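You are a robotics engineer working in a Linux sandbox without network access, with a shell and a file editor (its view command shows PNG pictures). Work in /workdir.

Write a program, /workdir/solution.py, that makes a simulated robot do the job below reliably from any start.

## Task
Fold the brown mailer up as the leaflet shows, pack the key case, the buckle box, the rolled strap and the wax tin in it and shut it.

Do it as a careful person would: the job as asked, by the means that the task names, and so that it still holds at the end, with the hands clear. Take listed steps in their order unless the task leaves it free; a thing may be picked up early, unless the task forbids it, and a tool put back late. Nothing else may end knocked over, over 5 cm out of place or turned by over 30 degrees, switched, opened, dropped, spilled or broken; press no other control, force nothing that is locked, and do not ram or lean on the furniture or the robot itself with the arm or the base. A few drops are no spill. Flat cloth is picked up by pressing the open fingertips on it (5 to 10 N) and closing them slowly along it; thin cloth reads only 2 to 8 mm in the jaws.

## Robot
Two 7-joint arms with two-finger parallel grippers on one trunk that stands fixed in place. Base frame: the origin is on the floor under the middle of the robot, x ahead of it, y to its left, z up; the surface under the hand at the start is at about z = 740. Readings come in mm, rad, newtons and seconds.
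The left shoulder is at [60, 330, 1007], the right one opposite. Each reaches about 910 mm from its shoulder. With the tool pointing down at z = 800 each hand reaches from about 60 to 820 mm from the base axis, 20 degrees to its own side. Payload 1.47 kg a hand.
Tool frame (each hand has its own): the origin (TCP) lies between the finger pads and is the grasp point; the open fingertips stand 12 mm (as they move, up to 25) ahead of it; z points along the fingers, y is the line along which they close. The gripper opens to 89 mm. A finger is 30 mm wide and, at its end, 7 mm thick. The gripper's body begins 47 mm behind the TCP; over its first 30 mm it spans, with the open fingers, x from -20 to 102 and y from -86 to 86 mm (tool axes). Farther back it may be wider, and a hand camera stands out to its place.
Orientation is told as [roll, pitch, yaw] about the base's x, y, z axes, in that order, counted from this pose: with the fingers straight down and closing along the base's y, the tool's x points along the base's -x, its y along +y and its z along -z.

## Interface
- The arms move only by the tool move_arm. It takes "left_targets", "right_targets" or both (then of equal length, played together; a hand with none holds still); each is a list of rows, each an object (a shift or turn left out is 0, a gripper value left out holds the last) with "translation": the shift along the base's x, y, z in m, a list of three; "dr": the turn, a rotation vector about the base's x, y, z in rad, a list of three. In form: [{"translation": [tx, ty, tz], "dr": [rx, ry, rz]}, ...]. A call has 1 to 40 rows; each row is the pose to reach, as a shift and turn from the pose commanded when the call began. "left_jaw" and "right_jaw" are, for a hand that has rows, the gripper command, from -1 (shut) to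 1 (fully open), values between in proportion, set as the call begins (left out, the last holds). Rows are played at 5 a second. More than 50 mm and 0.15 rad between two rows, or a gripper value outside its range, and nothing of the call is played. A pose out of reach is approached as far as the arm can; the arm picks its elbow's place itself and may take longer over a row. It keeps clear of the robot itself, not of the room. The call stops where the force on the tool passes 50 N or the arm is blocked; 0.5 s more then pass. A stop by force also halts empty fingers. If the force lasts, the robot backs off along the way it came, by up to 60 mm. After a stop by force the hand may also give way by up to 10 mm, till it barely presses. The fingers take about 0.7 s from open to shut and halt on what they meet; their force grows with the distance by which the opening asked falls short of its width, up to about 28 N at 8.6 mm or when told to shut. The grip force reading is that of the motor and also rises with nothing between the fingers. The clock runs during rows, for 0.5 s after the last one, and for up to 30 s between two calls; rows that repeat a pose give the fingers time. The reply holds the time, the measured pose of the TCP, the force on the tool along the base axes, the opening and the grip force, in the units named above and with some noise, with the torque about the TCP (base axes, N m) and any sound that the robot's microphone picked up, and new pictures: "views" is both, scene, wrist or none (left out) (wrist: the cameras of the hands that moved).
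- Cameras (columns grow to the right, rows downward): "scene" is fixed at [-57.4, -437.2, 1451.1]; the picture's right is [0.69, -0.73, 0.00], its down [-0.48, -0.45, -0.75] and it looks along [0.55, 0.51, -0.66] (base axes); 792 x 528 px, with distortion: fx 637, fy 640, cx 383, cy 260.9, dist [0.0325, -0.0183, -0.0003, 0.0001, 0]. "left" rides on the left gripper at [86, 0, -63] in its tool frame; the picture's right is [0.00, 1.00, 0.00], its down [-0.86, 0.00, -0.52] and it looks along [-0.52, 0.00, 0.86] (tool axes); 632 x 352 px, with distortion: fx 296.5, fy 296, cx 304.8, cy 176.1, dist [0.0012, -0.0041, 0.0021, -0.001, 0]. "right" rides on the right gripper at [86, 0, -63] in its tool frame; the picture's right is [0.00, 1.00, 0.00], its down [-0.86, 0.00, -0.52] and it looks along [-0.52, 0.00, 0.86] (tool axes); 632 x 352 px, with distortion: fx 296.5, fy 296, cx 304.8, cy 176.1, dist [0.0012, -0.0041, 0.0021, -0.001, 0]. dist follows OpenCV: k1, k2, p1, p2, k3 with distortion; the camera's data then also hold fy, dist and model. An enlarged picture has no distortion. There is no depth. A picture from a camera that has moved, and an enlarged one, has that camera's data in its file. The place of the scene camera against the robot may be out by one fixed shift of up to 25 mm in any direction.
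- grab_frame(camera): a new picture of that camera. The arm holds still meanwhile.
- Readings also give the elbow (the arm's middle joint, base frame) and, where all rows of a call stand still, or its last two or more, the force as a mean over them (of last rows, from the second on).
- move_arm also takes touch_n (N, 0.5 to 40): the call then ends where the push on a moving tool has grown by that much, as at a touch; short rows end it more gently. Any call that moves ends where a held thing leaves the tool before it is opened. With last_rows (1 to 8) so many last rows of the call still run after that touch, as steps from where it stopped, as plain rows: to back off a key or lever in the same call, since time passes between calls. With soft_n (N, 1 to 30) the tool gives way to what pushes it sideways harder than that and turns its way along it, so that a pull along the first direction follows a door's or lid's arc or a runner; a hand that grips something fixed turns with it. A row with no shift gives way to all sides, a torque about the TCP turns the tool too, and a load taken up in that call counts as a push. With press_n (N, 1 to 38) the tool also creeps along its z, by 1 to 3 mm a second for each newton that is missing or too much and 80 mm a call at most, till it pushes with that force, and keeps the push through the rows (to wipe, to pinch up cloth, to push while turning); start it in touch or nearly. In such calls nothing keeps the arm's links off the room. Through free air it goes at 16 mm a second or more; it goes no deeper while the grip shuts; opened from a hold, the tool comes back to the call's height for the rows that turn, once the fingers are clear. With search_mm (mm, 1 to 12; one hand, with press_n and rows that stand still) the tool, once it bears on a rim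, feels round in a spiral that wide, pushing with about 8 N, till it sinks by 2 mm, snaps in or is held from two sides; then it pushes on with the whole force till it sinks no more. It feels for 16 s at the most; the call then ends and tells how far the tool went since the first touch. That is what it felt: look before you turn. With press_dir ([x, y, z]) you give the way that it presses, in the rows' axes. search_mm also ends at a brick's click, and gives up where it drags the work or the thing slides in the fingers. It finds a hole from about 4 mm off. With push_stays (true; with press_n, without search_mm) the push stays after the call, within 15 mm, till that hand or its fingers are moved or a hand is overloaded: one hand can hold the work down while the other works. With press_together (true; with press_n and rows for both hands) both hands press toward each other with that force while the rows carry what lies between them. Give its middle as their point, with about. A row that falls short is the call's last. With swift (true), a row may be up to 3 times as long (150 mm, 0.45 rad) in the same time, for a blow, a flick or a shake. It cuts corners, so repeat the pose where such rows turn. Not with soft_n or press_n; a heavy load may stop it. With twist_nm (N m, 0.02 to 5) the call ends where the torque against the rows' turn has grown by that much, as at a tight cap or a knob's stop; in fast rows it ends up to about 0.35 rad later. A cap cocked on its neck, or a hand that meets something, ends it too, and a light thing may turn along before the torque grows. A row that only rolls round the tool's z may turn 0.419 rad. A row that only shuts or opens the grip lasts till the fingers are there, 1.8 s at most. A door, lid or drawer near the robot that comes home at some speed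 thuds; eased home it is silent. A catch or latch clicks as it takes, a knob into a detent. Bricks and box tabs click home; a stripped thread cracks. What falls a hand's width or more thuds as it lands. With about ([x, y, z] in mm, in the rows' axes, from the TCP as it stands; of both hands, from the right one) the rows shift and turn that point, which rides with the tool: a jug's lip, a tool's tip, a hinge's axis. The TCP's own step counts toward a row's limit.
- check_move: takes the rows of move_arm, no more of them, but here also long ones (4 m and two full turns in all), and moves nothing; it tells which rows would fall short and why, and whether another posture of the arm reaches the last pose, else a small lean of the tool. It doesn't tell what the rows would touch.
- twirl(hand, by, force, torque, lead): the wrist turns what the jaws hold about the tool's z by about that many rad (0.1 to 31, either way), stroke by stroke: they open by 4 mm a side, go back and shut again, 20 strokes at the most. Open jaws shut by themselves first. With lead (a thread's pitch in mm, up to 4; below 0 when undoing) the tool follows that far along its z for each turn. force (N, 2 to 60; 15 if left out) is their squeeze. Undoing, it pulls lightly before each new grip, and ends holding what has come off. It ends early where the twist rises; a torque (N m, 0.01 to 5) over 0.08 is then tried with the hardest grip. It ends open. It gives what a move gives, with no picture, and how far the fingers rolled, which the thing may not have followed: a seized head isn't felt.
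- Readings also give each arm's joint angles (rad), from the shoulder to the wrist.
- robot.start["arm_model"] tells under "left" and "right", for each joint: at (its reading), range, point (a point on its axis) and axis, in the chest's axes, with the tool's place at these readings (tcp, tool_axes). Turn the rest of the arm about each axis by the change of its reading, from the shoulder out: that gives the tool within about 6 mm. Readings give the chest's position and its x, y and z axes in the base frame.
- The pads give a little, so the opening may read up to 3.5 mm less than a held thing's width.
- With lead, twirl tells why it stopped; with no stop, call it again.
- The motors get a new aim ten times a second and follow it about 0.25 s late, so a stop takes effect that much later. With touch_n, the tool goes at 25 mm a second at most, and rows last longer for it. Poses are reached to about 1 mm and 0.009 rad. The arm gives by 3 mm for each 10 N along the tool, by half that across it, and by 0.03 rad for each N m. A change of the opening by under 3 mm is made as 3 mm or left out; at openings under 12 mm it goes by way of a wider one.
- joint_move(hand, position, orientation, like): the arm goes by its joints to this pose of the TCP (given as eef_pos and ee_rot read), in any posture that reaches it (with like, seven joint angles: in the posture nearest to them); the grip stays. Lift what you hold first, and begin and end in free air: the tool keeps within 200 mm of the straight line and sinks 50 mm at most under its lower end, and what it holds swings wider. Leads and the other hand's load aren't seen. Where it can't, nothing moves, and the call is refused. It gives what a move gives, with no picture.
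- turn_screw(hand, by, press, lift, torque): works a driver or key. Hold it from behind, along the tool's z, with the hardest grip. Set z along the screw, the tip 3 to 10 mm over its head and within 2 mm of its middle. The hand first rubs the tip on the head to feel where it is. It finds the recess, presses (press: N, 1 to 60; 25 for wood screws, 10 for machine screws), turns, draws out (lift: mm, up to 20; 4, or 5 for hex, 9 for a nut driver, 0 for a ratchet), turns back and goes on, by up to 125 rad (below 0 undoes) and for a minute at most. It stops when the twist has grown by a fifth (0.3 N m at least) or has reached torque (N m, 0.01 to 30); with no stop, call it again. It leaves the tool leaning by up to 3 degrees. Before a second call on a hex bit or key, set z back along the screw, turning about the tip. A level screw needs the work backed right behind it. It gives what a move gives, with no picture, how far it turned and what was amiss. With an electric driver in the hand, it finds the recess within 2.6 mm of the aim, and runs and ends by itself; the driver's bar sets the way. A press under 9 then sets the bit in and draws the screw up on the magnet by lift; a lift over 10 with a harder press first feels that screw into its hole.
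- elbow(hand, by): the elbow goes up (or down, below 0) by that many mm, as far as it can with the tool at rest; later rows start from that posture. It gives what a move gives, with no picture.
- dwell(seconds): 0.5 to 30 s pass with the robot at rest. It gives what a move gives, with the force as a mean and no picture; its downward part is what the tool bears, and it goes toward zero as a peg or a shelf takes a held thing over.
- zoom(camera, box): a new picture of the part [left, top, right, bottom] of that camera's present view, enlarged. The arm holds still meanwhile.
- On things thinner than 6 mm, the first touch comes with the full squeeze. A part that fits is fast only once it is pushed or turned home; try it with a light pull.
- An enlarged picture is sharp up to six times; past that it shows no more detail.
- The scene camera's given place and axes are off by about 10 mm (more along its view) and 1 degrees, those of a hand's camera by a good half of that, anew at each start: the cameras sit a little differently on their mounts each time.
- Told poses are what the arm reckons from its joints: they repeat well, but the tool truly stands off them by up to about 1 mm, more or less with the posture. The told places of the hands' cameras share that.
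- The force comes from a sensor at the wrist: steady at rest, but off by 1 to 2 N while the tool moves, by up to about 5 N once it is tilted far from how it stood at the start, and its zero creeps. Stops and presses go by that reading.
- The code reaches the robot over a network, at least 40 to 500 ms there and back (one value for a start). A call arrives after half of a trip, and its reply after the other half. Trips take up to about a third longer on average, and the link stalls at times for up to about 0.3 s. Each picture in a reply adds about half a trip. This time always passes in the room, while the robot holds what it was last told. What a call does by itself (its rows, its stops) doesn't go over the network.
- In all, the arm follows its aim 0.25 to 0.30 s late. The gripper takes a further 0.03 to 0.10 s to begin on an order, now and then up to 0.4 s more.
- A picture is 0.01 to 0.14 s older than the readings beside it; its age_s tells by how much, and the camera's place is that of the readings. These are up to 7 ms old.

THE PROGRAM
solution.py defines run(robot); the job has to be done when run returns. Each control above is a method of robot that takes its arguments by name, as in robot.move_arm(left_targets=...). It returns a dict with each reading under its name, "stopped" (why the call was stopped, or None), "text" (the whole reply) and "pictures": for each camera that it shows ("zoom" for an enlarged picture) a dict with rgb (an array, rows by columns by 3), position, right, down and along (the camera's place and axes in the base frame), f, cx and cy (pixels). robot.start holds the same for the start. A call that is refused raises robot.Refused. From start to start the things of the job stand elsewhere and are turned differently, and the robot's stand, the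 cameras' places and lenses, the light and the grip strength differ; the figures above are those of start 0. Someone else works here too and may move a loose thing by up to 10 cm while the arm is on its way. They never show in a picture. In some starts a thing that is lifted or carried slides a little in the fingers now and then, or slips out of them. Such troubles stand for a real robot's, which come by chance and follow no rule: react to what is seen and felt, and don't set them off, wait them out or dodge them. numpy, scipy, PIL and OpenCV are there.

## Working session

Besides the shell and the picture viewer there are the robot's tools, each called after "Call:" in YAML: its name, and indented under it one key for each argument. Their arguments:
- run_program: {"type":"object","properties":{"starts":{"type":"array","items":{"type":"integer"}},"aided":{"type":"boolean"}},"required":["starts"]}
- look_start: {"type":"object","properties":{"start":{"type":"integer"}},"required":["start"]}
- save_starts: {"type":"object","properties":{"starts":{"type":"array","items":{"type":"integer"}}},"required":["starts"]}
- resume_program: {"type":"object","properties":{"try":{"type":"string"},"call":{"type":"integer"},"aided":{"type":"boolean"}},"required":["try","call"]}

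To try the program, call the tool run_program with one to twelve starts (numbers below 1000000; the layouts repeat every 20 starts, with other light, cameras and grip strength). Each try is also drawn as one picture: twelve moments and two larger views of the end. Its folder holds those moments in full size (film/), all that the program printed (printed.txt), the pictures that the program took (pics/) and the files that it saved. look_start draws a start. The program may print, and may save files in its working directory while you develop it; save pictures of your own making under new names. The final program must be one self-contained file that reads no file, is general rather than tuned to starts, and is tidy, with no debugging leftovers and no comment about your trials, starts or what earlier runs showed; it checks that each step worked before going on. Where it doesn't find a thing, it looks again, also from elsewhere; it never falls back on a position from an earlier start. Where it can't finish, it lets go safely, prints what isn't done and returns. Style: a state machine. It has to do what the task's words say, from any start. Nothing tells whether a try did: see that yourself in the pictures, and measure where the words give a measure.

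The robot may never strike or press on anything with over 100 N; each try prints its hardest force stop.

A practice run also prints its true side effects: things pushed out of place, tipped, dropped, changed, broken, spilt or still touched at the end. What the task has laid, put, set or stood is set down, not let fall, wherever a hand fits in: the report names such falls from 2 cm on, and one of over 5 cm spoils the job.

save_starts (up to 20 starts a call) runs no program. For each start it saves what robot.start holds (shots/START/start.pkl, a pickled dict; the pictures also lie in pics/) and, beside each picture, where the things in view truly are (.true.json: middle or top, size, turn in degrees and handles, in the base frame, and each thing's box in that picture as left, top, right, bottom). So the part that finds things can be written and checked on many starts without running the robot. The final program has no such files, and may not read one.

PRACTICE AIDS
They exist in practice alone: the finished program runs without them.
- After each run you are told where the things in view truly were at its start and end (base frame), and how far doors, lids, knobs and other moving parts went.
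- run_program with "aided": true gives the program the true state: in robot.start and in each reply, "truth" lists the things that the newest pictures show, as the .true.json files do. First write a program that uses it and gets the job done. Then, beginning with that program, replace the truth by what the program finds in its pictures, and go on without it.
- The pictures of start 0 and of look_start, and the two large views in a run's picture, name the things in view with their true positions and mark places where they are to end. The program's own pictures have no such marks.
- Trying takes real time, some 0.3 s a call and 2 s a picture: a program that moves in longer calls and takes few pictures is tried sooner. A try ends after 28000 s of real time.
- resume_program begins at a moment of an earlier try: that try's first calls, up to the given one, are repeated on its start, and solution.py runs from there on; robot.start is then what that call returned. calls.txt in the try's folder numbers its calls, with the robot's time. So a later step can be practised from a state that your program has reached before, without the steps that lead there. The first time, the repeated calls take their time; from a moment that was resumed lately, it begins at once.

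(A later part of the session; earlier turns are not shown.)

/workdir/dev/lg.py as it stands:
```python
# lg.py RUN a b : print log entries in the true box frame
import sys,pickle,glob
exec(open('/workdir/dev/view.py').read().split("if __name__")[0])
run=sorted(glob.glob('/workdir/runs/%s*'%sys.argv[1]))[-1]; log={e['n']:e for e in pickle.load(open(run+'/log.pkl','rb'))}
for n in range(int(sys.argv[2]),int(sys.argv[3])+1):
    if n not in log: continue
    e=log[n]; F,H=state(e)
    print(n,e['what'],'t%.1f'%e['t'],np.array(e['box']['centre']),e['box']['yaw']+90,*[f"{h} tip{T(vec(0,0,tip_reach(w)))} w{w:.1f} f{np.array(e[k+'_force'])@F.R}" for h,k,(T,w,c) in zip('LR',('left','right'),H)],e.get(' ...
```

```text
truly, parts that move: brown mailer right back ear turns from 90 (shut) to 0 (open) degrees: 0 at the start, 0 to 138.8 on the way, 89.6 at the end; brown mailer right outer wall turns from 90 (shut) to 0 (open) degrees: 0 at the start, 0 to 90.4 on the way, 89.6 at the end; brown mailer back wall turns from 90 (shut) to 0 (open) degrees: -0 at the start, -0 to 96.7 on the way, 91.2 at the end; brown mailer right wall top turns from 90 (shut) to 0 (open) degrees: 0 at the start, -0.7 to 99.1 on the way, 90 at the end; brown mailer right inner wall turns from 90 (shut) to 0 (open) degrees: 0 at the start, -0.2 to 107.9 on the way, 89.4 at the end; brown mailer right lid wing turns from 90 (shut) to 0 (open) degrees: 0 at the start, 0 to 99.7 on the way, 89 at the end; brown mailer lid turns from 90 (shut) to 0 (open) degrees: 0 at the start, -17.4 to 90.7 on the way, 90.7 at the end; brown mailer right front ear turns from 90 (shut) to 0 (open) degrees: -0 at the start, -37.3 to 140.5 on the way, 89.6 at the end
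end check the box call 554 t 1061 shorts []

start 103: the program ran to its end; ended at 1075 s after 556 calls; force stops 0; side effects: none; picture: runs/072_start103/film.png
truly, at the start (base frame, mm): brown mailer middle [439.0, 241.0, 741.0], turned -76.0 degrees; key case middle [495.0, -271.0, 758.0], turned 140.0 degrees; brown mailer inside top [442.0, 242.0, 743.0], turned -76.0 degrees; buckle box middle [556.0, -203.0, 759.0], turned 140.0 degrees; rolled strap middle [482.0, -140.0, 759.0], turned 140.0 degrees; wax tin middle [418.0, -206.0, 758.0], turned 140.0 degrees; spares board middle [496.0, -204.0, 744.0], turned 140.0 degrees; brown mailer front wall middle [346.0, 218.0, 741.0], turned to 0.0 degrees (shut 90.0, open 0.0); brown mailer right outer wall middle [472.0, 110.0, 741.0], turned to 0.0 degrees (shut 90.0, open 0.0); brown mailer right front ear middle [379.0, 93.0, 741.0], turned to -0.0 degrees (shut 90.0, open 0.0); brown mailer right wall top middle [481.0, 77.0, 741.0], turned to 0.0 degrees (shut 90.0, open 0.0); brown mailer back wall middle [531.0, 265.0, 741.0], turned to -0.0 degrees (shut 90.0, open 0.0); brown mailer right back ear middle [562.0, 140.0, 741.0], turned to 0.0 degrees (shut 90.0, open 0.0); brown mailer right inner wall middle [489.0, 43.0, 741.0], turned to 0.0 degrees (shut 90.0, open 0.0); brown mailer left outer wall middle [405.0, 372.0, 741.0], turned to 0.0 degrees (shut 90.0, open 0.0); brown mailer left front ear middle [315.0, 342.0, 741.0], turned to -0.0 degrees (shut 90.0, open 0.0)
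truly, at the end (base frame, mm): brown mailer left wall top middle [452.0, 238.0, 805.0], turned to 89.9 degrees (shut 90.0, open 0.0); brown mailer right wall top middle [530.0, 54.0, 805.0], turned to 89.5 degrees (shut 90.0, open 0.0); brown mailer left lid wing middle [455.0, 231.0, 779.0], turned to 89.0 degrees (shut 90.0, open 0.0); brown mailer right lid wing middle [526.0, 61.0, 779.0], turned to 89.0 degrees (shut 90.0, open 0.0); brown mailer left outer wall middle [451.0, 241.0, 773.0], turned to 89.6 degrees (shut 90.0, open 0.0); brown mailer right outer wall middle [531.0, 50.0, 773.0], turned to 89.6 degrees (shut 90.0, open 0.0); brown mailer left inner wall middle [454.0, 235.0, 774.0], turned to 89.5 degrees (shut 90.0, open 0.0); brown mailer right inner wall middle [528.0, 57.0, 774.0], turned to 89.9 degrees (shut 90.0, open 0.0); brown mailer lid middle [491.0, 146.0, 803.0], turned to 90.3 degrees (shut 90.0, open 0.0); brown mailer tuck flap middle [434.0, 122.0, 773.0], turned to 89.3 degrees (shut 90.0, open 0.0); brown mailer front wall middle [432.0, 121.0, 773.0], turned to 89.1 degrees (shut 90.0, open 0.0); brown mailer back wall middle [549.0, 170.0, 773.0], turned to 91.2 degrees (shut 90.0, open 0.0); spares board middle [496.0, -204.0, 744.0], turned 140.0 degrees
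truly, parts that move: brown mailer front wall turns from 90 (shut) to 0 (open) degrees: 0 at the start, 0 to 149.2 on the way, 89.1 at the end; brown mailer right outer wall turns from 90 (shut) to 0 (open) degrees: 0 at the start, 0 to 90.4 on the way, 89.6 at the end; brown mailer right front ear turns from 90 (shut) to 0 (open) degrees: -0 at the start, -31.5 to 139.7 on the way, 89.6 at the end; brown mailer right wall top turns from 90 (shut) to 0 (open) degrees: 0 at the start, -0.7 to 99.5 on the way, 89.5 at the end; brown mailer back wall turns from 90 (shut) to 0 (open) degrees: -0 at the start, -0 to 99.6 on the way, 91.2 at the end; brown mailer right back ear turns from 90 (shut) to 0 (open) degrees: 0 at the start, -0.7 to 137.4 on the way, 89.6 at the end; brown mailer right inner wall turns from 90 (shut) to 0 (open) degrees: 0 at the start, 0 to 109.7 on the way, 89.9 at the end; brown mailer left outer wall turns from 90 (shut) to 0 (open) degrees: 0 at the start, -0.2 to 91.8 on the way, 89.6 at the end
[502] fold the tuck: it found no way there; nothing moved
end check the box call 556 t 1075 shorts []

start 104: the program ran to its end; ended at 1269 s after 557 calls; force stops 0; side effects: none; picture: runs/072_start104/film.png
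truly, at the start (base frame, mm): brown mailer middle [400.0, 254.0, 741.0], turned -88.0 degrees; key case middle [279.0, -162.0, 758.0], turned 13.0 degrees; brown mailer inside top [404.0, 254.0, 743.0], turned -88.0 degrees; buckle box middle [298.0, -252.0, 759.0], turned 13.0 degrees; rolled strap middle [392.0, -230.0, 759.0], turned 13.0 degrees; wax tin middle [377.0, -139.0, 758.0], turned 13.0 degrees; brown mailer right outer wall middle [405.0, 119.0, 741.0], turned to 0.0 degrees (shut 90.0, open 0.0); spares board middle [333.0, -203.0, 744.0], turned 13.0 degrees; brown mailer right back ear middle [499.0, 129.0, 741.0], turned to 0.0 degrees (shut 90.0, open 0.0); brown mailer right wall top middle [406.0, 84.0, 741.0], turned to 0.0 degrees (shut 90.0, open 0.0); brown mailer back wall middle [496.0, 257.0, 741.0], turned to -0.0 degrees (shut 90.0, open 0.0); brown mailer right inner wall middle [407.0, 50.0, 741.0], turned to 0.0 degrees (shut 90.0, open 0.0); brown mailer front wall middle [305.0, 251.0, 741.0], turned to 0.0 degrees (shut 90.0, open 0.0); brown mailer right lid wing middle [595.0, 145.0, 741.0], turned to 0.0 degrees (shut 90.0, open 0.0); brown mailer lid middle [590.0, 260.0, 741.0], turned to 0.0 degrees (shut 90.0, open 0.0); brown mailer left outer wall middle [396.0, 389.0, 741.0], turned to 0.0 degrees (shut 90.0, open 0.0)
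truly, at the end (base frame, mm): brown mailer right wall top middle [528.0, 52.0, 804.0], turned to 91.3 degrees (shut 90.0, open 0.0); brown mailer left wall top middle [452.0, 238.0, 805.0], turned to 90.1 degrees (shut 90.0, open 0.0); brown mailer right lid wing middle [524.0, 59.0, 779.0], turned to 89.0 degrees (shut 90.0, open 0.0); brown mailer right outer wall middle [529.0, 49.0, 773.0], turned to 89.6 degrees (shut 90.0, open 0.0); brown mailer left lid wing middle [455.0, 230.0, 779.0], turned to 89.0 degrees (shut 90.0, open 0.0); brown mailer right inner wall middle [526.0, 56.0, 773.0], turned to 88.1 degrees (shut 90.0, open 0.0); brown mailer left outer wall middle [451.0, 241.0, 773.0], turned to 89.6 degrees (shut 90.0, open 0.0); brown mailer left inner wall middle [453.0, 234.0, 773.0], turned to 89.3 degrees (shut 90.0, open 0.0); brown mailer lid middle [490.0, 145.0, 802.0], turned to 90.9 degrees (shut 90.0, open 0.0); brown mailer front wall middle [430.0, 121.0, 773.0], turned to 89.2 degrees (shut 90.0, open 0.0); brown mailer tuck flap middle [433.0, 122.0, 772.0], turned to 88.7 degrees (shut 90.0, open 0.0); brown mailer back wall middle [548.0, 169.0, 773.0], turned to 91.2 degrees (shut 90.0, open 0.0); spares board middle [333.0, -203.0, 744.0], turned 13.0 degrees
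truly, parts that move: brown mailer right outer wall turns from 90 (shut) to 0 (open) degrees: 0 at the start, -0.1 to 90.4 on the way, 89.6 at the end; brown mailer right back ear turns from 90 (shut) to 0 (open) degrees: 0 at the start, -1.5 to 137.9 on the way, 89.6 at the end; brown mailer right wall top turns from 90 (shut) to 0 (open) degrees: 0 at the start, -0.7 to 99.6 on the way, 91.3 at the end; brown mailer back wall turns from 90 (shut) to 0 (open) degrees: -0 at the start, -0 to 102.1 on the way, 91.2 at the end; brown mailer right inner wall turns from 90 (shut) to 0 (open) degrees: 0 at the start, 0 to 108.4 on the way, 88.1 at the end; brown mailer front wall turns from 90 (shut) to 0 (open) degrees: 0 at the start, 0 to 151 on the way, 89.2 at the end; brown mailer right lid wing turns from 90 (shut) to 0 (open) degrees: 0 at the start, 0 to 100.4 on the way, 89 at the end; brown mailer lid turns from 90 (shut) to 0 (open) degrees: 0 at the start, -18.9 to 90.9 on the way, 90.9 at the end
end check the box call 557 t 1268 shorts []

start 105: the program crashed; ended at 822 s after 415 calls; force stops 0; side effects: spares case is still touched; picture: runs/072_start105/film.png
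truly, at the start (base frame, mm): brown mailer middle [415.0, 307.0, 741.0], turned -131.0 degrees; key case middle [359.0, -131.0, 758.0], turned -16.0 degrees; brown mailer inside top [418.0, 304.0, 743.0], turned -131.0 degrees; buckle box middle [331.0, -219.0, 759.0], turned -16.0 degrees; rolled strap middle [424.0, -246.0, 759.0], turned -16.0 degrees; wax tin middle [456.0, -160.0, 758.0], turned -16.0 degrees; spares board middle [386.0, -193.0, 744.0], turned -16.0 degrees; brown mailer right back ear middle [402.0, 148.0, 741.0], turned to 0.0 degrees (shut 90.0, open 0.0); brown mailer back wall middle [487.0, 244.0, 741.0], turned to -0.0 degrees (shut 90.0, open 0.0); brown mailer right lid wing middle [484.0, 95.0, 741.0], turned to 0.0 degrees (shut 90.0, open 0.0); brown mailer right outer wall middle [327.0, 204.0, 741.0], turned to 0.0 degrees (shut 90.0, open 0.0); brown mailer right wall top middle [304.0, 178.0, 741.0], turned to 0.0 degrees (shut 90.0, open 0.0); brown mailer lid middle [558.0, 183.0, 741.0], turned to 0.0 degrees (shut 90.0, open 0.0); brown mailer right inner wall middle [282.0, 152.0, 741.0], turned to 0.0 degrees (shut 90.0, open 0.0); brown mailer right front ear middle [259.0, 271.0, 741.0], turned to -0.0 degrees (shut 90.0, open 0.0); brown mailer tuck flap middle [627.0, 124.0, 741.0], turned to -0.0 degrees (shut 90.0, open 0.0)
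truly, at the end (base frame, mm): brown mailer middle [417.0, 148.0, 741.0], turned -104.0 degrees; key case middle [576.0, -35.0, 829.0], turned -158.0 degrees; brown mailer inside top [421.0, 147.0, 743.0], turned -104.0 degrees; buckle box middle [331.0, -219.0, 759.0], turned -16.0 degrees; rolled strap middle [424.0, -246.0, 759.0], turned -16.0 degrees; wax tin middle [456.0, -160.0, 758.0], turned -16.0 degrees; brown mailer right lid wing middle [453.0, 20.0, 868.0], turned to 1.4 degrees (shut 90.0, open 0.0); brown mailer lid middle [482.0, 132.0, 867.0], turned to -2.6 degrees (shut 90.0, open 0.0); brown mailer right wall top middle [393.0, 51.0, 804.0], turned to 90.6 degrees (shut 90.0, open 0.0); brown mailer back wall middle [479.0, 133.0, 773.0], turned to 90.1 degrees (shut 90.0, open 0.0); brown mailer right outer wall middle [392.0, 48.0, 773.0], turned to 89.6 degrees (shut 90.0, open 0.0); brown mailer right inner wall middle [394.0, 55.0, 773.0], turned to 88.8 degrees (shut 90.0, open 0.0); brown mailer left lid wing middle [509.0, 244.0, 868.0], turned to 1.0 degrees (shut 90.0, open 0.0); brown mailer tuck flap middle [486.0, 131.0, 957.0], turned to -1.2 degrees (shut 90.0, open 0.0); brown mailer left wall top middle [441.0, 246.0, 805.0], turned to 90.0 degrees (shut 90.0, open 0.0); spares board middle [386.0, -193.0, 744.0], turned -16.0 degrees
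truly, parts that move: brown mailer right back ear turns from 90 (shut) to 0 (open) degrees: 0 at the start, -0.7 to 137.6 on the way, 89.6 at the end; brown mailer back wall turns from 90 (shut) to 0 (open) degrees: -0 at the start, -0 to 100.4 on the way, 90.1 at the end; brown mailer right lid wing turns from 90 (shut) to 0 (open) degrees: 0 at the start, 0 to 1.4 on the way, 1.4 at the end; brown mailer right outer wall turns from 90 (shut) to 0 (open) degrees: 0 at the start, -0.1 to 90.4 on the way, 89.6 at the end; brown mailer right wall top turns from 90 (shut) to 0 (open) degrees: 0 at the start, -0.7 to 99.6 on the way, 90.6 at the end; brown mailer lid turns from 90 (shut) to 0 (open) degrees: 0 at the start, -17.3 to 15.3 on the way, -2.6 at the end; brown mailer right inner wall turns from 90 (shut) to 0 (open) degrees: 0 at the start, 0 to 108.8 on the way, 88.8 at the end; brown mailer right front ear turns from 90 (shut) to 0 (open) degrees: -0 at the start, -34.1 to 139.8 on the way, 89.6 at the end
[387] pack the key case: the key case slipped out
[414] pack the key case: the mailer is not as expected
end recover call 415 t 822 shorts []
Traceback (most recent call last):
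  File "solution.py", line 1696, in run
    try: job.run()
         ~~~~~~~^^
  File "solution.py", line 990, in run
    (self.recover if lost else self.states()[state][0])()
    ~~~~~~~~~~~~~~~~~~~~~~~~~~~~~~~~~~~~~~~~~~~~~~~~~~~^^
  File "solution.py", line 1662, in recover
    def recover(s): s.wrap('recover',lambda:Job.recover(s))()
                    ~~~~~~~~~~~~~~~~~~~~~~~~~~~~~~~~~~~~~~~^^
  File "solution.py", line 1658, in g
    try: f()
         ~^^
  File "solution.py", line 1662, in <lambda>
    def recover(s): s.wrap('recover',lambda:Job.recover(s))()
                                            ~~~~~~~~~~~^^^
  File "solution.py", line 1106, in recover
    self.withdraw()
    ~~~~~~~~~~~~~^^
  File "solution.py", line 1095, in withdraw
    self.set_down(arms.aim[RIGHT].p[2] - 20)
    ~~~~~~~~~~~~~^^^^^^^^^^^^^^^^^^^^^^^^^^^
  File "solution.py", line 1423, in set_down
    arms.move({RIGHT: arms.aim[RIGHT] - Z * depth}, step=max(1.5, depth / 30), touch_n=3, carrying=True)
    ~~~~~~~~~^^^^^^^^^^^^^^^^^^^^^^^^^^^^^^^^^^^^^^^^^^^^^^^^^^^^^^^^^^^^^^^^^^^^^^^^^^^^^^^^^^^^^^^^^^^
  File "solution.py", line 342, in move
    rows[side] += [goal[side]] * pause
                  ~~~~~~~~~~~~~^~~~~~~
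TypeError: can't multiply sequence by non-int of type 'numpy.bool'

start 107: the program ran to its end; ended at 983 s after 468 calls; force stops 0; side effects: spares buckles is still touched; picture: runs/072_start107/film.png
truly, at the start (base frame, mm): brown mailer middle [381.0, 316.0, 741.0], turned -76.0 degrees; key case middle [564.0, -195.0, 758.0], turned -159.0 degrees; brown mailer inside top [385.0, 317.0, 743.0], turned -76.0 degrees; buckle box middle [533.0, -109.0, 759.0], turned -159.0 degrees; rolled strap middle [442.0, -143.0, 759.0], turned -159.0 degrees; wax tin middle [470.0, -231.0, 758.0], turned -159.0 degrees; brown mailer right back ear middle [503.0, 213.0, 741.0], turned to 0.0 degrees (shut 90.0, open 0.0); brown mailer right outer wall middle [413.0, 185.0, 741.0], turned to 0.0 degrees (shut 90.0, open 0.0); spares board middle [505.0, -162.0, 744.0], turned -159.0 degrees; brown mailer back wall middle [474.0, 338.0, 741.0], turned to -0.0 degrees (shut 90.0, open 0.0); brown mailer right wall top middle [421.0, 151.0, 741.0], turned to 0.0 degrees (shut 90.0, open 0.0); brown mailer right lid wing middle [593.0, 249.0, 741.0], turned to 0.0 degrees (shut 90.0, open 0.0); brown mailer right inner wall middle [429.0, 117.0, 741.0], turned to 0.0 degrees (shut 90.0, open 0.0); brown mailer lid middle [565.0, 361.0, 741.0], turned to 0.0 degrees (shut 90.0, open 0.0); brown mailer right front ear middle [320.0, 169.0, 741.0], turned to -0.0 degrees (shut 90.0, open 0.0); brown mailer front wall middle [288.0, 293.0, 741.0], turned to 0.0 degrees (shut 90.0, open 0.0)
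truly, at the end (base frame, mm): brown mailer middle [500.0, 149.0, 741.0], turned -68.0 degrees; key case middle [535.0, -163.0, 758.0], turned -163.0 degrees; brown mailer inside top [503.0, 151.0, 743.0], turned -68.0 degrees; buckle box middle [534.0, -108.0, 759.0], turned -159.0 degrees; rolled strap middle [442.0, -143.0, 759.0], turned -159.0 degrees; wax tin middle [470.0, -231.0, 758.0], turned -159.0 degrees; spares board middle [505.0, -162.0, 744.0], turned -159.0 degrees; brown mailer right front ear middle [504.0, 43.0, 772.0], turned to 89.6 degrees (shut 90.0, open 0.0); brown mailer left lid wing middle [524.0, 284.0, 868.0], turned to 1.0 degrees (shut 90.0, open 0.0); brown mailer right wall top middle [537.0, 56.0, 805.0], turned to 88.1 degrees (shut 90.0, open 0.0); brown mailer right inner wall middle [536.0, 60.0, 774.0], turned to 91.3 degrees (shut 90.0, open 0.0); brown mailer tuck flap middle [579.0, 181.0, 956.0], turned to -1.3 degrees (shut 90.0, open 0.0); brown mailer right back ear middle [570.0, 70.0, 772.0], turned to 89.6 degrees (shut 90.0, open 0.0); brown mailer right lid wing middle [611.0, 69.0, 868.0], turned to 0.0 degrees (shut 90.0, open 0.0); brown mailer left wall top middle [462.0, 242.0, 804.0], turned to 90.7 degrees (shut 90.0, open 0.0); brown mailer lid middle [568.0, 177.0, 866.0], turned to -6.8 degrees (shut 90.0, open 0.0)
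truly, parts that move: brown mailer right back ear turns from 90 (shut) to 0 (open) degrees: 0 at the start, -1.5 to 137.2 on the way, 89.6 at the end; brown mailer right outer wall turns from 90 (shut) to 0 (open) degrees: 0 at the start, 0 to 90.4 on the way, 89.6 at the end; brown mailer back wall turns from 90 (shut) to 0 (open) degrees: -0 at the start, -0 to 101.6 on the way, 89.5 at the end; brown mailer right wall top turns from 90 (shut) to 0 (open) degrees: 0 at the start, -0.7 to 99.5 on the way, 88.1 at the end; brown mailer right lid wing turns from 90 (shut) to 0 (open) degrees: 0 at the start, 0 to 0 on the way, 0 at the end; brown mailer right inner wall turns from 90 (shut) to 0 (open) degrees: 0 at the start, -0.1 to 110 on the way, 91.3 at the end; brown mailer lid turns from 90 (shut) to 0 (open) degrees: 0 at the start, -18.5 to 14.7 on the way, -6.8 at the end; brown mailer right front ear turns from 90 (shut) to 0 (open) degrees: -0 at the start, -33.2 to 139.6 on the way, 89.6 at the end
[248] lift the right side: the finger slipped off the edge
[432] pack the key case: the fingers came down on the key case
[450] pack the key case: the fingers came down on the key case
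[468] pack the key case: the fingers came down on the key case
end recover call 468 t 983 shorts []

start 108: the program ran to its end; ended at 1053 s after 540 calls; force stops 0; side effects: none; picture: runs/072_start108/film.png
truly, at the start (base frame, mm): brown mailer middle [403.0, 235.0, 741.0], turned -115.0 degrees; key case middle [460.0, -157.0, 758.0], turned -87.0 degrees; brown mailer inside top [407.0, 233.0, 743.0], turned -115.0 degrees; buckle box middle [368.0, -159.0, 759.0], turned -87.0 degrees; rolled strap middle [372.0, -256.0, 759.0], turned -87.0 degrees; wax tin middle [465.0, -258.0, 758.0], turned -87.0 degrees; brown mailer back wall middle [490.0, 195.0, 741.0], turned to -0.0 degrees (shut 90.0, open 0.0); brown mailer right back ear middle [434.0, 79.0, 741.0], turned to 0.0 degrees (shut 90.0, open 0.0); brown mailer right outer wall middle [346.0, 113.0, 741.0], turned to 0.0 degrees (shut 90.0, open 0.0); brown mailer right wall top middle [331.0, 81.0, 741.0], turned to 0.0 degrees (shut 90.0, open 0.0); brown mailer right lid wing middle [527.0, 50.0, 741.0], turned to 0.0 degrees (shut 90.0, open 0.0); brown mailer lid middle [575.0, 155.0, 741.0], turned to 0.0 degrees (shut 90.0, open 0.0); brown mailer right inner wall middle [317.0, 50.0, 741.0], turned to 0.0 degrees (shut 90.0, open 0.0); spares board middle [410.0, -202.0, 744.0], turned -87.0 degrees; brown mailer right front ear middle [263.0, 158.0, 741.0], turned to -0.0 degrees (shut 90.0, open 0.0); brown mailer front wall middle [317.0, 275.0, 741.0], turned to 0.0 degrees (shut 90.0, open 0.0)
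truly, at the end (base frame, mm): brown mailer left wall top middle [452.0, 241.0, 805.0], turned to 90.4 degrees (shut 90.0, open 0.0); brown mailer right wall top middle [530.0, 56.0, 805.0], turned to 89.2 degrees (shut 90.0, open 0.0); brown mailer left lid wing middle [455.0, 233.0, 779.0], turned to 89.0 degrees (shut 90.0, open 0.0); brown mailer right lid wing middle [526.0, 63.0, 779.0], turned to 89.0 degrees (shut 90.0, open 0.0); brown mailer left outer wall middle [451.0, 244.0, 773.0], turned to 89.6 degrees (shut 90.0, open 0.0); brown mailer right outer wall middle [531.0, 53.0, 773.0], turned to 89.6 degrees (shut 90.0, open 0.0); brown mailer left inner wall middle [454.0, 237.0, 773.0], turned to 89.0 degrees (shut 90.0, open 0.0); brown mailer right inner wall middle [528.0, 59.0, 774.0], turned to 90.1 degrees (shut 90.0, open 0.0); brown mailer lid middle [491.0, 148.0, 803.0], turned to 90.3 degrees (shut 90.0, open 0.0); brown mailer tuck flap middle [434.0, 125.0, 773.0], turned to 89.3 degrees (shut 90.0, open 0.0); brown mailer front wall middle [432.0, 123.0, 773.0], turned to 89.1 degrees (shut 90.0, open 0.0); brown mailer back wall middle [550.0, 173.0, 773.0], turned to 91.2 degrees (shut 90.0, open 0.0); spares board middle [410.0, -202.0, 744.0], turned -87.0 degrees
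truly, parts that move: brown mailer back wall turns from 90 (shut) to 0 (open) degrees: -0 at the start, -0 to 99.5 on the way, 91.2 at the end; brown mailer right back ear turns from 90 (shut) to 0 (open) degrees: 0 at the start, -0.6 to 137.8 on the way, 89.6 at the end; brown mailer right outer wall turns from 90 (shut) to 0 (open) degrees: 0 at the start, 0 to 90.4 on the way, 89.6 at the end; brown mailer right wall top turns from 90 (shut) to 0 (open) degrees: 0 at the start, -0.7 to 99.2 on the way, 89.2 at the end; brown mailer right lid wing turns from 90 (shut) to 0 (open) degrees: 0 at the start, -0.3 to 100.3 on the way, 89 at the end; brown mailer lid turns from 90 (shut) to 0 (open) degrees: 0 at the start, -17.2 to 90.3 on the way, 90.3 at the end; brown mailer right inner wall turns from 90 (shut) to 0 (open) degrees: 0 at the start, -0.1 to 109.8 on the way, 90.1 at the end; brown mailer right front ear turns from 90 (shut) to 0 (open) degrees: -0 at the start, -35.2 to 138.5 on the way, 89.6 at the end
end check the box call 540 t 1052 shorts []

start 111: the program ran to its end; ended at 1034 s after 540 calls; force stops 0; side effects: none; picture: runs/072_start111/film.png
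truly, at the start (base frame, mm): brown mailer middle [425.0, 232.0, 741.0], turned -107.0 degrees; key case middle [456.0, -230.0, 758.0], turned 82.0 degrees; brown mailer inside top [428.0, 231.0, 743.0], turned -107.0 degrees; buckle box middle [547.0, -245.0, 759.0], turned 82.0 degrees; rolled strap middle [560.0, -149.0, 759.0], turned 82.0 degrees; wax tin middle [470.0, -130.0, 758.0], turned 82.0 degrees; brown mailer right outer wall middle [384.0, 103.0, 741.0], turned to 0.0 degrees (shut 90.0, open 0.0); brown mailer back wall middle [516.0, 203.0, 741.0], turned to -0.0 degrees (shut 90.0, open 0.0); brown mailer right back ear middle [476.0, 81.0, 741.0], turned to 0.0 degrees (shut 90.0, open 0.0); brown mailer right wall top middle [374.0, 70.0, 741.0], turned to 0.0 degrees (shut 90.0, open 0.0); brown mailer front wall middle [334.0, 261.0, 741.0], turned to 0.0 degrees (shut 90.0, open 0.0); brown mailer right front ear middle [296.0, 138.0, 741.0], turned to -0.0 degrees (shut 90.0, open 0.0); brown mailer right inner wall middle [363.0, 37.0, 741.0], turned to 0.0 degrees (shut 90.0, open 0.0); spares board middle [513.0, -195.0, 744.0], turned 82.0 degrees; brown mailer lid middle [605.0, 175.0, 741.0], turned to -0.0 degrees (shut 90.0, open 0.0); brown mailer right lid wing middle [572.0, 65.0, 741.0], turned to 0.0 degrees (shut 90.0, open 0.0)
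truly, at the end (base frame, mm): brown mailer right wall top middle [534.0, 53.0, 805.0], turned to 88.6 degrees (shut 90.0, open 0.0); brown mailer left wall top middle [459.0, 238.0, 805.0], turned to 90.1 degrees (shut 90.0, open 0.0); brown mailer right lid wing middle [531.0, 60.0, 779.0], turned to 89.0 degrees (shut 90.0, open 0.0); brown mailer left lid wing middle [461.0, 231.0, 779.0], turned to 89.0 degrees (shut 90.0, open 0.0); brown mailer right outer wall middle [535.0, 50.0, 773.0], turned to 89.6 degrees (shut 90.0, open 0.0); brown mailer left outer wall middle [457.0, 241.0, 773.0], turned to 89.6 degrees (shut 90.0, open 0.0); brown mailer right inner wall middle [533.0, 56.0, 774.0], turned to 90.8 degrees (shut 90.0, open 0.0); brown mailer left inner wall middle [460.0, 235.0, 773.0], turned to 89.2 degrees (shut 90.0, open 0.0); brown mailer lid middle [497.0, 146.0, 802.0], turned to 90.9 degrees (shut 90.0, open 0.0); brown mailer front wall middle [437.0, 121.0, 773.0], turned to 89.1 degrees (shut 90.0, open 0.0); brown mailer tuck flap middle [439.0, 122.0, 772.0], turned to 88.7 degrees (shut 90.0, open 0.0); brown mailer back wall middle [555.0, 169.0, 773.0], turned to 91.2 degrees (shut 90.0, open 0.0); spares board middle [513.0, -195.0, 744.0], turned 82.0 degrees
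truly, parts that move: brown mailer right outer wall turns from 90 (shut) to 0 (open) degrees: 0 at the start, 0 to 90.4 on the way, 89.6 at the end; brown mailer back wall turns from 90 (shut) to 0 (open) degrees: -0 at the start, -0 to 99.5 on the way, 91.2 at the end; brown mailer right back ear turns from 90 (shut) to 0 (open) degrees: 0 at the start, -0.8 to 137.3 on the way, 89.6 at the end; brown mailer right wall top turns from 90 (shut) to 0 (open) degrees: 0 at the start, -0.7 to 98.8 on the way, 88.6 at the end; brown mailer front wall turns from 90 (shut) to 0 (open) degrees: 0 at the start, 0 to 150.9 on the way, 89.1 at the end; brown mailer right front ear turns from 90 (shut) to 0 (open) degrees: -0 at the start, -38.4 to 138.9 on the way, 89.6 at the end; brown mailer right inner wall turns from 90 (shut) to 0 (open) degrees: 0 at the start, 0 to 109.4 on the way, 90.8 at the end; brown mailer lid turns from 90 (shut) to 0 (open) degrees: -0 at the start, -17.9 to 90.9 on the way, 90.9 at the end
end check the box call 540 t 1034 shorts []

start 114: the program ran to its end; ended at 1075 s after 543 calls; force stops 0; side effects: none; picture: runs/072_start114/film.png
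truly, at the start (base frame, mm): brown mailer middle [410.0, 285.0, 741.0], turned -60.0 degrees; key case middle [557.0, -175.0, 758.0], turned -166.0 degrees; brown mailer inside top [413.0, 287.0, 743.0], turned -60.0 degrees; buckle box middle [536.0, -86.0, 759.0], turned -166.0 degrees; rolled strap middle [442.0, -110.0, 759.0], turned -166.0 degrees; wax tin middle [459.0, -201.0, 758.0], turned -166.0 degrees; brown mailer right outer wall middle [477.0, 168.0, 741.0], turned to 0.0 degrees (shut 90.0, open 0.0); brown mailer right front ear middle [393.0, 126.0, 741.0], turned to -0.0 degrees (shut 90.0, open 0.0); brown mailer front wall middle [327.0, 237.0, 741.0], turned to 0.0 degrees (shut 90.0, open 0.0); brown mailer right wall top middle [495.0, 138.0, 741.0], turned to 0.0 degrees (shut 90.0, open 0.0); spares board middle [502.0, -136.0, 744.0], turned -166.0 degrees; brown mailer right inner wall middle [512.0, 108.0, 741.0], turned to 0.0 degrees (shut 90.0, open 0.0); brown mailer right back ear middle [556.0, 220.0, 741.0], turned to 0.0 degrees (shut 90.0, open 0.0); brown mailer back wall middle [493.0, 333.0, 741.0], turned to -0.0 degrees (shut 90.0, open 0.0); brown mailer left front ear middle [264.0, 349.0, 741.0], turned to -0.0 degrees (shut 90.0, open 0.0); brown mailer left outer wall middle [342.0, 402.0, 741.0], turned to 0.0 degrees (shut 90.0, open 0.0)
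truly, at the end (base frame, mm): brown mailer right wall top middle [529.0, 53.0, 805.0], turned to 89.9 degrees (shut 90.0, open 0.0); brown mailer left wall top middle [452.0, 238.0, 804.0], turned to 90.4 degrees (shut 90.0, open 0.0); brown mailer right lid wing middle [526.0, 60.0, 779.0], turned to 89.0 degrees (shut 90.0, open 0.0); brown mailer left lid wing middle [454.0, 230.0, 779.0], turned to 89.0 degrees (shut 90.0, open 0.0); brown mailer right outer wall middle [530.0, 50.0, 773.0], turned to 89.6 degrees (shut 90.0, open 0.0); brown mailer left outer wall middle [450.0, 241.0, 773.0], turned to 89.6 degrees (shut 90.0, open 0.0); brown mailer right inner wall middle [527.0, 56.0, 774.0], turned to 89.5 degrees (shut 90.0, open 0.0); brown mailer left inner wall middle [453.0, 234.0, 773.0], turned to 88.9 degrees (shut 90.0, open 0.0); brown mailer lid middle [490.0, 145.0, 802.0], turned to 90.9 degrees (shut 90.0, open 0.0); spares board middle [502.0, -136.0, 744.0], turned -166.0 degrees; brown mailer front wall middle [431.0, 120.0, 773.0], turned to 89.1 degrees (shut 90.0, open 0.0); brown mailer tuck flap middle [434.0, 122.0, 772.0], turned to 88.7 degrees (shut 90.0, open 0.0); brown mailer back wall middle [549.0, 170.0, 773.0], turned to 91.2 degrees (shut 90.0, open 0.0)
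truly, parts that move: brown mailer right outer wall turns from 90 (shut) to 0 (open) degrees: 0 at the start, 0 to 90.4 on the way, 89.6 at the end; brown mailer right front ear turns from 90 (shut) to 0 (open) degrees: -0 at the start, -34 to 139.2 on the way, 89.6 at the end; brown mailer front wall turns from 90 (shut) to 0 (open) degrees: 0 at the start, 0 to 149.8 on the way, 89.1 at the end; brown mailer right wall top turns from 90 (shut) to 0 (open) degrees: 0 at the start, -0.7 to 99.5 on the way, 89.9 at the end; brown mailer right inner wall turns from 90 (shut) to 0 (open) degrees: 0 at the start, -0.1 to 110.1 on the way, 89.5 at the end; brown mailer right back ear turns from 90 (shut) to 0 (open) degrees: 0 at the start, -0.9 to 136.1 on the way, 89.6 at the end; brown mailer back wall turns from 90 (shut) to 0 (open) degrees: -0 at the start, -0 to 100.1 on the way, 91.2 at the end; brown mailer left front ear turns from 90 (shut) to 0 (open) degrees: -0 at the start, -34 to 140.5 on the way, 89.6 at the end
end check the box call 543 t 1074 shorts []

start 116: the program ran to its end; ended at 1150 s after 591 calls; force stops 0; side effects: none; picture: runs/072_start116/film.png
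truly, at the start (base frame, mm): brown mailer middle [445.0, 118.0, 741.0], turned -111.0 degrees; key case middle [446.0, -235.0, 758.0], turned -84.0 degrees; brown mailer inside top [449.0, 117.0, 743.0], turned -111.0 degrees; buckle box middle [354.0, -242.0, 759.0], turned -84.0 degrees; rolled strap middle [364.0, -339.0, 759.0], turned -84.0 degrees; wax tin middle [456.0, -336.0, 758.0], turned -84.0 degrees; brown mailer back wall middle [534.0, 84.0, 741.0], turned to -0.0 degrees (shut 90.0, open 0.0); brown mailer right outer wall middle [397.0, -8.0, 741.0], turned to 0.0 degrees (shut 90.0, open 0.0); brown mailer right back ear middle [488.0, -36.0, 741.0], turned to 0.0 degrees (shut 90.0, open 0.0); brown mailer front wall middle [356.0, 151.0, 741.0], turned to 0.0 degrees (shut 90.0, open 0.0); brown mailer right wall top middle [385.0, -41.0, 741.0], turned to 0.0 degrees (shut 90.0, open 0.0); brown mailer right front ear middle [311.0, 31.0, 741.0], turned to -0.0 degrees (shut 90.0, open 0.0); brown mailer lid middle [622.0, 51.0, 741.0], turned to 0.0 degrees (shut 90.0, open 0.0); brown mailer left outer wall middle [492.0, 244.0, 741.0], turned to 0.0 degrees (shut 90.0, open 0.0); brown mailer right inner wall middle [373.0, -73.0, 741.0], turned to 0.0 degrees (shut 90.0, open 0.0); brown mailer left back ear middle [578.0, 205.0, 741.0], turned to 0.0 degrees (shut 90.0, open 0.0)
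truly, at the end (base frame, mm): brown mailer right wall top middle [531.0, 55.0, 804.0], turned to 93.2 degrees (shut 90.0, open 0.0); brown mailer left wall top middle [453.0, 239.0, 805.0], turned to 89.5 degrees (shut 90.0, open 0.0); brown mailer right lid wing middle [528.0, 62.0, 779.0], turned to 89.0 degrees (shut 90.0, open 0.0); brown mailer right outer wall middle [533.0, 52.0, 773.0], turned to 89.6 degrees (shut 90.0, open 0.0); brown mailer left lid wing middle [456.0, 232.0, 779.0], turned to 89.0 degrees (shut 90.0, open 0.0); brown mailer left outer wall middle [452.0, 242.0, 773.0], turned to 89.6 degrees (shut 90.0, open 0.0); brown mailer right inner wall middle [530.0, 58.0, 773.0], turned to 86.1 degrees (shut 90.0, open 0.0); brown mailer left inner wall middle [455.0, 236.0, 774.0], turned to 89.9 degrees (shut 90.0, open 0.0); brown mailer lid middle [492.0, 147.0, 802.0], turned to 90.9 degrees (shut 90.0, open 0.0); brown mailer front wall middle [433.0, 122.0, 773.0], turned to 89.1 degrees (shut 90.0, open 0.0); brown mailer tuck flap middle [436.0, 123.0, 772.0], turned to 88.7 degrees (shut 90.0, open 0.0); brown mailer back wall middle [551.0, 172.0, 773.0], turned to 91.2 degrees (shut 90.0, open 0.0); spares board middle [399.0, -283.0, 744.0], turned -84.0 degrees
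truly, parts that move: brown mailer back wall turns from 90 (shut) to 0 (open) degrees: -0 at the start, -0 to 99.7 on the way, 91.2 at the end; brown mailer right outer wall turns from 90 (shut) to 0 (open) degrees: 0 at the start, 0 to 90.4 on the way, 89.6 at the end; brown mailer right back ear turns from 90 (shut) to 0 (open) degrees: 0 at the start, -0.8 to 138.3 on the way, 89.6 at the end; brown mailer front wall turns from 90 (shut) to 0 (open) degrees: 0 at the start, 0 to 150.7 on the way, 89.1 at the end; brown mailer right wall top turns from 90 (shut) to 0 (open) degrees: 0 at the start, -0.7 to 99.7 on the way, 93.2 at the end; brown mailer right front ear turns from 90 (shut) to 0 (open) degrees: -0 at the start, -37.4 to 140.4 on the way, 89.6 at the end; brown mailer lid turns from 90 (shut) to 0 (open) degrees: 0 at the start, -17.6 to 90.9 on the way, 90.9 at the end; brown mailer left outer wall turns from 90 (shut) to 0 (open) degrees: 0 at the start, -0.2 to 91.7 on the way, 89.6 at the end
[247] lift the right side: the finger slipped off the edge
end check the box call 591 t 1150 shorts []

start 117: the program ran to its end; ended at 1112 s after 549 calls; force stops 0; side effects: none; picture: runs/072_start117/film.png
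truly, at the start (base frame, mm): brown mailer middle [435.0, 246.0, 741.0], turned -127.0 degrees; key case middle [377.0, -91.0, 758.0], turned -10.0 degrees; brown mailer inside top [438.0, 243.0, 743.0], turned -127.0 degrees; buckle box middle [358.0, -181.0, 759.0], turned -10.0 degrees; rolled strap middle [454.0, -199.0, 759.0], turned -10.0 degrees; wax tin middle [476.0, -109.0, 758.0], turned -10.0 degrees; brown mailer right outer wall middle [354.0, 137.0, 741.0], turned to 0.0 degrees (shut 90.0, open 0.0); brown mailer back wall middle [511.0, 189.0, 741.0], turned to -0.0 degrees (shut 90.0, open 0.0); brown mailer right back ear middle [434.0, 86.0, 741.0], turned to 0.0 degrees (shut 90.0, open 0.0); brown mailer right wall top middle [333.0, 109.0, 741.0], turned to 0.0 degrees (shut 90.0, open 0.0); brown mailer front wall middle [358.0, 303.0, 741.0], turned to 0.0 degrees (shut 90.0, open 0.0); brown mailer right front ear middle [282.0, 199.0, 741.0], turned to -0.0 degrees (shut 90.0, open 0.0); brown mailer right inner wall middle [313.0, 82.0, 741.0], turned to 0.0 degrees (shut 90.0, open 0.0); spares board middle [410.0, -150.0, 744.0], turned -10.0 degrees; brown mailer lid middle [587.0, 133.0, 741.0], turned to 0.0 degrees (shut 90.0, open 0.0); brown mailer right lid wing middle [519.0, 39.0, 741.0], turned to 0.0 degrees (shut 90.0, open 0.0)
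truly, at the end (base frame, mm): brown mailer right wall top middle [531.0, 53.0, 804.0], turned to 91.2 degrees (shut 90.0, open 0.0); brown mailer left wall top middle [453.0, 238.0, 805.0], turned to 89.0 degrees (shut 90.0, open 0.0); brown mailer right lid wing middle [528.0, 60.0, 779.0], turned to 89.0 degrees (shut 90.0, open 0.0); brown mailer left lid wing middle [456.0, 230.0, 779.0], turned to 89.0 degrees (shut 90.0, open 0.0); brown mailer right outer wall middle [532.0, 50.0, 773.0], turned to 89.6 degrees (shut 90.0, open 0.0); brown mailer left outer wall middle [452.0, 241.0, 773.0], turned to 89.6 degrees (shut 90.0, open 0.0); brown mailer right inner wall middle [530.0, 56.0, 773.0], turned to 88.2 degrees (shut 90.0, open 0.0); brown mailer left inner wall middle [455.0, 234.0, 774.0], turned to 90.3 degrees (shut 90.0, open 0.0); brown mailer lid middle [492.0, 145.0, 802.0], turned to 90.9 degrees (shut 90.0, open 0.0); brown mailer front wall middle [433.0, 120.0, 773.0], turned to 89.2 degrees (shut 90.0, open 0.0); brown mailer tuck flap middle [436.0, 121.0, 772.0], turned to 88.7 degrees (shut 90.0, open 0.0); brown mailer back wall middle [551.0, 170.0, 773.0], turned to 91.2 degrees (shut 90.0, open 0.0); spares board middle [410.0, -150.0, 744.0], turned -10.0 degrees; mailer leaflet middle [840.0, 153.0, 873.0], turned -109.0 degrees
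truly, parts that move: brown mailer right outer wall turns from 90 (shut) to 0 (open) degrees: 0 at the start, -0.1 to 90.4 on the way, 89.6 at the end; brown mailer back wall turns from 90 (shut) to 0 (open) degrees: -0 at the start, -0 to 100.8 on the way, 91.2 at the end; brown mailer right back ear turns from 90 (shut) to 0 (open) degrees: 0 at the start, -1.2 to 140.6 on the way, 89.6 at the end; brown mailer right wall top turns from 90 (shut) to 0 (open) degrees: 0 at the start, -0.7 to 99.6 on the way, 91.2 at the end; brown mailer front wall turns from 90 (shut) to 0 (open) degrees: 0 at the start, 0 to 151.2 on the way, 89.2 at the end; brown mailer right front ear turns from 90 (shut) to 0 (open) degrees: -0 at the start, -39.4 to 141.7 on the way, 89.6 at the end; brown mailer right inner wall turns from 90 (shut) to 0 (open) degrees: 0 at the start, -0.2 to 109.3 on the way, 88.2 at the end; brown mailer lid turns from 90 (shut) to 0 (open) degrees: 0 at the start, -18.8 to 90.9 on the way, 90.9 at the end
end check the box call 549 t 1112 shorts []
```

```bash
cd /workdir; awk '/== place it for packing/{p=1} p' runs/072_start105/trace.txt | cut -c1-240; python3 dev/lg.py 072_start105 380 415 | cut -c1-250
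```

```text
== place it for packing at call 354 t717
   look [470.8 208.6  18.1] misfit 0.003 0.4s err [-1.2  0.6  0.1] 
363 t731 L[0 -0 1]w0 R[-1 0 0]w34 (472,208,-0) 18/0 
   look [470.4 208.5  18.1] misfit 0.001 0.6s err [-1.6  0.5  0.1] 
   goal [500. 150.  22.]
368 t736 L[0 -0 1]w0 R[-1 -0 0]w3 (470,208,0) 18/0 
369 t739 L[0 -0 1]w0 R[-1 -0 0]w3 (500,149,0) 22/0 
370 t741 L[0 -0 1]w0 R[-1 0 0]w24 (500,149,-0) 22/0 
== pack the key case at call 371 t742
374 t747 L[0 -0 1]w0 R[-1 0 0]w89 (500,149,-0) 22/0 
379 t759 L[0 -0 1]w0 R[-1 0 0]w70 (500,149,-0) 22/0 
   good key case [ 360.  -131.7  749. ] -17.5 share 1.00 moved [0. 0. 0.] err [ 1.  -0.7  0.5] -1.5
   good key case [ 359.  -131.4  749. ] -16.5 share 0.95 moved [0. 0. 0.] err [ 0.  -0.4  0.5] -0.5
385 t766 L[0 -0 1]w0 R[-1 0 0]w50 (500,149,-0) 22/0 
387 t771 L[-0 -0 1]w0 R[-0 0 1]w8 (500,149,-0) 22/0  STOP stopped in row 17 (right hand): the held thing left the tool; the commanded pose is now th
!!  Trouble('the key case slipped out')
== recover at call 387 t771
388 t772 L[-0 -0 1]w0 R[-1 0 0]w0 (500,149,-0) 22/0 
   measure [499.1 149.9  22.1] misfit 0.003 2.8s err [-0.9  0.9  0.1] 
== pack the key case at call 397 t786
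399 t791 L[0 -0 1]w0 R[-1 0 1]w89 (500,149,-0) 22/0 
404 t805 L[0 0 1]w0 R[-0 0 -0]w70 (500,149,-0) 22/0 
   good key case [568.4 -38.3 740. ] -158.0 share 0.98 moved [0. 0. 0.] err [-1.6 -1.3  0.5] -0.0
   good key case [569.9 -37.2 740. ] -159.5 share 0.94 moved [-0.2 -0.1  0. ] err [-0.1 -0.2  0.5] -1.5
410 t812 L[0 0 1]w0 R[-1 -0 0]w50 (500,149,-0) 22/0 
412 t820 L[0 0 1]w0 R[-1 0 0]w50 (417,148,-0) -14/0 lid=-3
   look [499.1 149.9  22.1] misfit 0.837 0.1s err [82.1  1.9 36.1] 
!!  Trouble('the mailer is not as expected')
== recover at call 414 t820
381 move_arm t760.4 [500. 149. 741.] 22.0 L tip[-12.6 183.3 283.1] w0.0 f[-0.1 -0.3  0.9] R tip[-236.3 -206.9   52. ] w69.7 f[-0.7  0.3  0.4] 
383 move_arm t761.7 [500. 149. 741.] 22.0 L tip[-12.5 183.4 283.1] w0.0 f[-0.  -0.3  0.7] R tip[-237.1 -206.7   47.3] w69.7 f[-0.7  0.5  0.2] 
384 move_arm t763.8 [500. 149. 741.] 22.0 L tip[-12.5 183.4 283.1] w0.0 f[-0.  -0.3  0.8] R tip[-236.8 -206.9   20.6] w70.0 f[-0.9  0.5  0.4] 
385 move_arm t765.7 [500. 149. 741.] 22.0 L tip[-12.6 183.3 283.1] w0.0 f[ 0.1 -0.1  0.7] R tip[-236.2 -207.3   16.4] w50.0 f[-0.7  0.6  0.4] 
386 move_arm t767.3 [500. 149. 741.] 22.0 L tip[-12.5 183.4 283.1] w0.0 f[0.  0.  0.6] R tip[-236.9 -206.3   46.4] w50.0 f[-0.6  0.4  0.1] 
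387 move_arm t771.3 [500. 149. 741.] 22.0 L tip[-12.5 183.4 283. ] w0.0 f[ 0.2 -0.1  0.8] R tip[   0.6 -199.4   84.6] w8.5 f[-0.7  0.3  0. ] stopped in row 17 (right hand): the held thing left the tool; the commanded pose is now the measured one
388 move_arm t772.4 [500. 149. 741.] 22.0 L tip[-12.5 183.4 283.1] w0.0 f[-0.1  0.   0.8] R tip[   0.5 -199.1   85.3] w0.0 f[-0.7  0.3  0.3] 
389 move_arm t773.7 [500. 149. 741.] 22.0 L tip[-12.6 183.3 283. ] w0.0 f[-0.1 -0.3  0.8] R tip[  -8.2 -199.4  128.6] w0.0 f[-0.8  0.2  0.5] 
390 move_arm t774.5 [500. 149. 741.] 22.0 L tip[-12.5 183.4 283.1] w0.0 f[ 0.  -0.4  1. ] R tip[  -8.6 -199.6  155.4] w0.0 f[-0.8  0.3  0.3] 
391 move_arm t776.1 [500. 149. 741.] 22.0 L tip[-12.6 183.2 283. ] w0.0 f[-0.1 -0.2  0.7] R tip[ -25.4 -270.   196.1] w0.0 f[-0.9  0.2  0.4] 
392 joint_move t777.1 [500. 149. 741.] 22.0 L tip[-12.6 183.3 283.1] w0.0 f[-0.  -0.3  1. ] R tip[ -25.3 -269.5  196. ] w0.0 f[-0.7  0.4  0.4] 
393 dwell t778.2 [500. 149. 741.] 22.0 L tip[-12.6 183.3 283.1] w0.0 f[-0.1 -0.2  0.8] R tip[ -25.4 -269.6  196.1] w0.0 f[-0.7  0.3  0.4] 
395 joint_move t784.7 [500. 149. 741.] 22.0 L tip[-12.5 183.4 283.1] w0.0 f[0.2 0.  0.7] R tip[ -12.3 -180.3  283.1] w0.0 f[-0.7  0.5  0.7] 
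396 dwell t785.8 [500. 149. 741.] 22.0 L tip[-12.6 183.3 283.1] w0.0 f[ 0.3 -0.   0.9] R tip[ -12.2 -180.8  283.1] w0.0 f[-0.7  0.1  0.6] 
398 joint_move t789.4 [500. 149. 741.] 22.0 L tip[-12.6 183.3 283.1] w0.0 f[0.4 0.1 0.7] R tip[ -12.2 -180.8  283. ] w0.0 f[-0.7 -0.1  0.4] 
399 move_arm t791.3 [500. 149. 741.] 22.0 L tip[-12.6 183.3 283.1] w0.0 f[ 0.3 -0.3  0.7] R tip[ -13.8 -182.5  295.2] w88.7 f[-0.8 -0.   0.5] 
400 joint_move t797.0 [500. 149. 741.] 22.0 L tip[-13.6 183.  283. ] w0.0 f[0.5 0.1 0.8] R tip[ -39.6 -184.4  264.7] w88.7 f[-0.7 -0.1  0.2] 
401 dwell t798.1 [500. 149. 741.] 22.0 L tip[-13.7 183.  283.1] w0.0 f[0.2 0.1 0.9] R tip[ -39.7 -184.5  264.7] w88.7 f[-0.6 -0.1  0.4] 
403 joint_move t803.4 [500. 149. 741.] 22.0 L tip[-13.6 183.  283.1] w0.0 f[0.2 0.2 0.9] R tip[  -3.6 -198.6  147.5] w88.7 f[-0.5  0.   0.2] 
404 move_arm t804.8 [500. 149. 741.] 22.0 L tip[-13.7 183.  283.1] w0.0 f[0.3 0.3 0.9] R tip[  -4.5 -198.4  100.8] w69.7 f[-0.6 -0.1  0.1] 
406 move_arm t806.6 [500. 149. 741.] 22.0 L tip[-13.7 183.  283.1] w0.0 f[0.1 0.4 0.5] R tip[  -5.2 -199.2   42.7] w69.7 f[-0.5 -0.2  0.2] 
408 move_arm t808.0 [500. 149. 741.] 22.0 L tip[-13.7 183.  283.1] w0.0 f[0.2 0.3 0.5] R tip[  -3.2 -199.1   38.8] w69.7 f[-0.4 -0.3  0.3] 
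409 move_arm t810.1 [500. 149. 741.] 22.0 L tip[-13.7 183.  283. ] w0.0 f[0.2 0.2 0.4] R tip[  -3.2 -199.    11.1] w69.7 f[-0.7 -0.1  0.2] 
410 move_arm t811.7 [500. 149. 741.] 22.0 L tip[-13.7 183.  283. ] w0.0 f[0.3 0.3 0.6] R tip[  -4.  -199.     7.4] w50.4 f[-0.6 -0.1  0.1] 
411 move_arm t813.4 [500. 149. 741.] 22.0 L tip[-13.6 183.  283. ] w0.0 f[0.6 0.4 0.6] R tip[  -4.2 -198.8   37.2] w50.4 f[-0.8 -0.  -0.2] 
412 move_arm t819.9 [417. 148. 741.] -14.0 L tip[-38.3 161.1 283.1] w0.0 f[0.1 0.2 0.6] R tip[ 197.7 -139.9   86.8] w50.4 f[-1.  -0.1  0. ] 
415 move_arm t822.0 [417. 148. 741.] -14.0 L tip[-39.2 160.  283.1] w0.0 f[0.5 0.5 0.5] R tip[ 197.7 -139.9   86.9] w50.4 f[-1.1 -0.3  0. ] 
```

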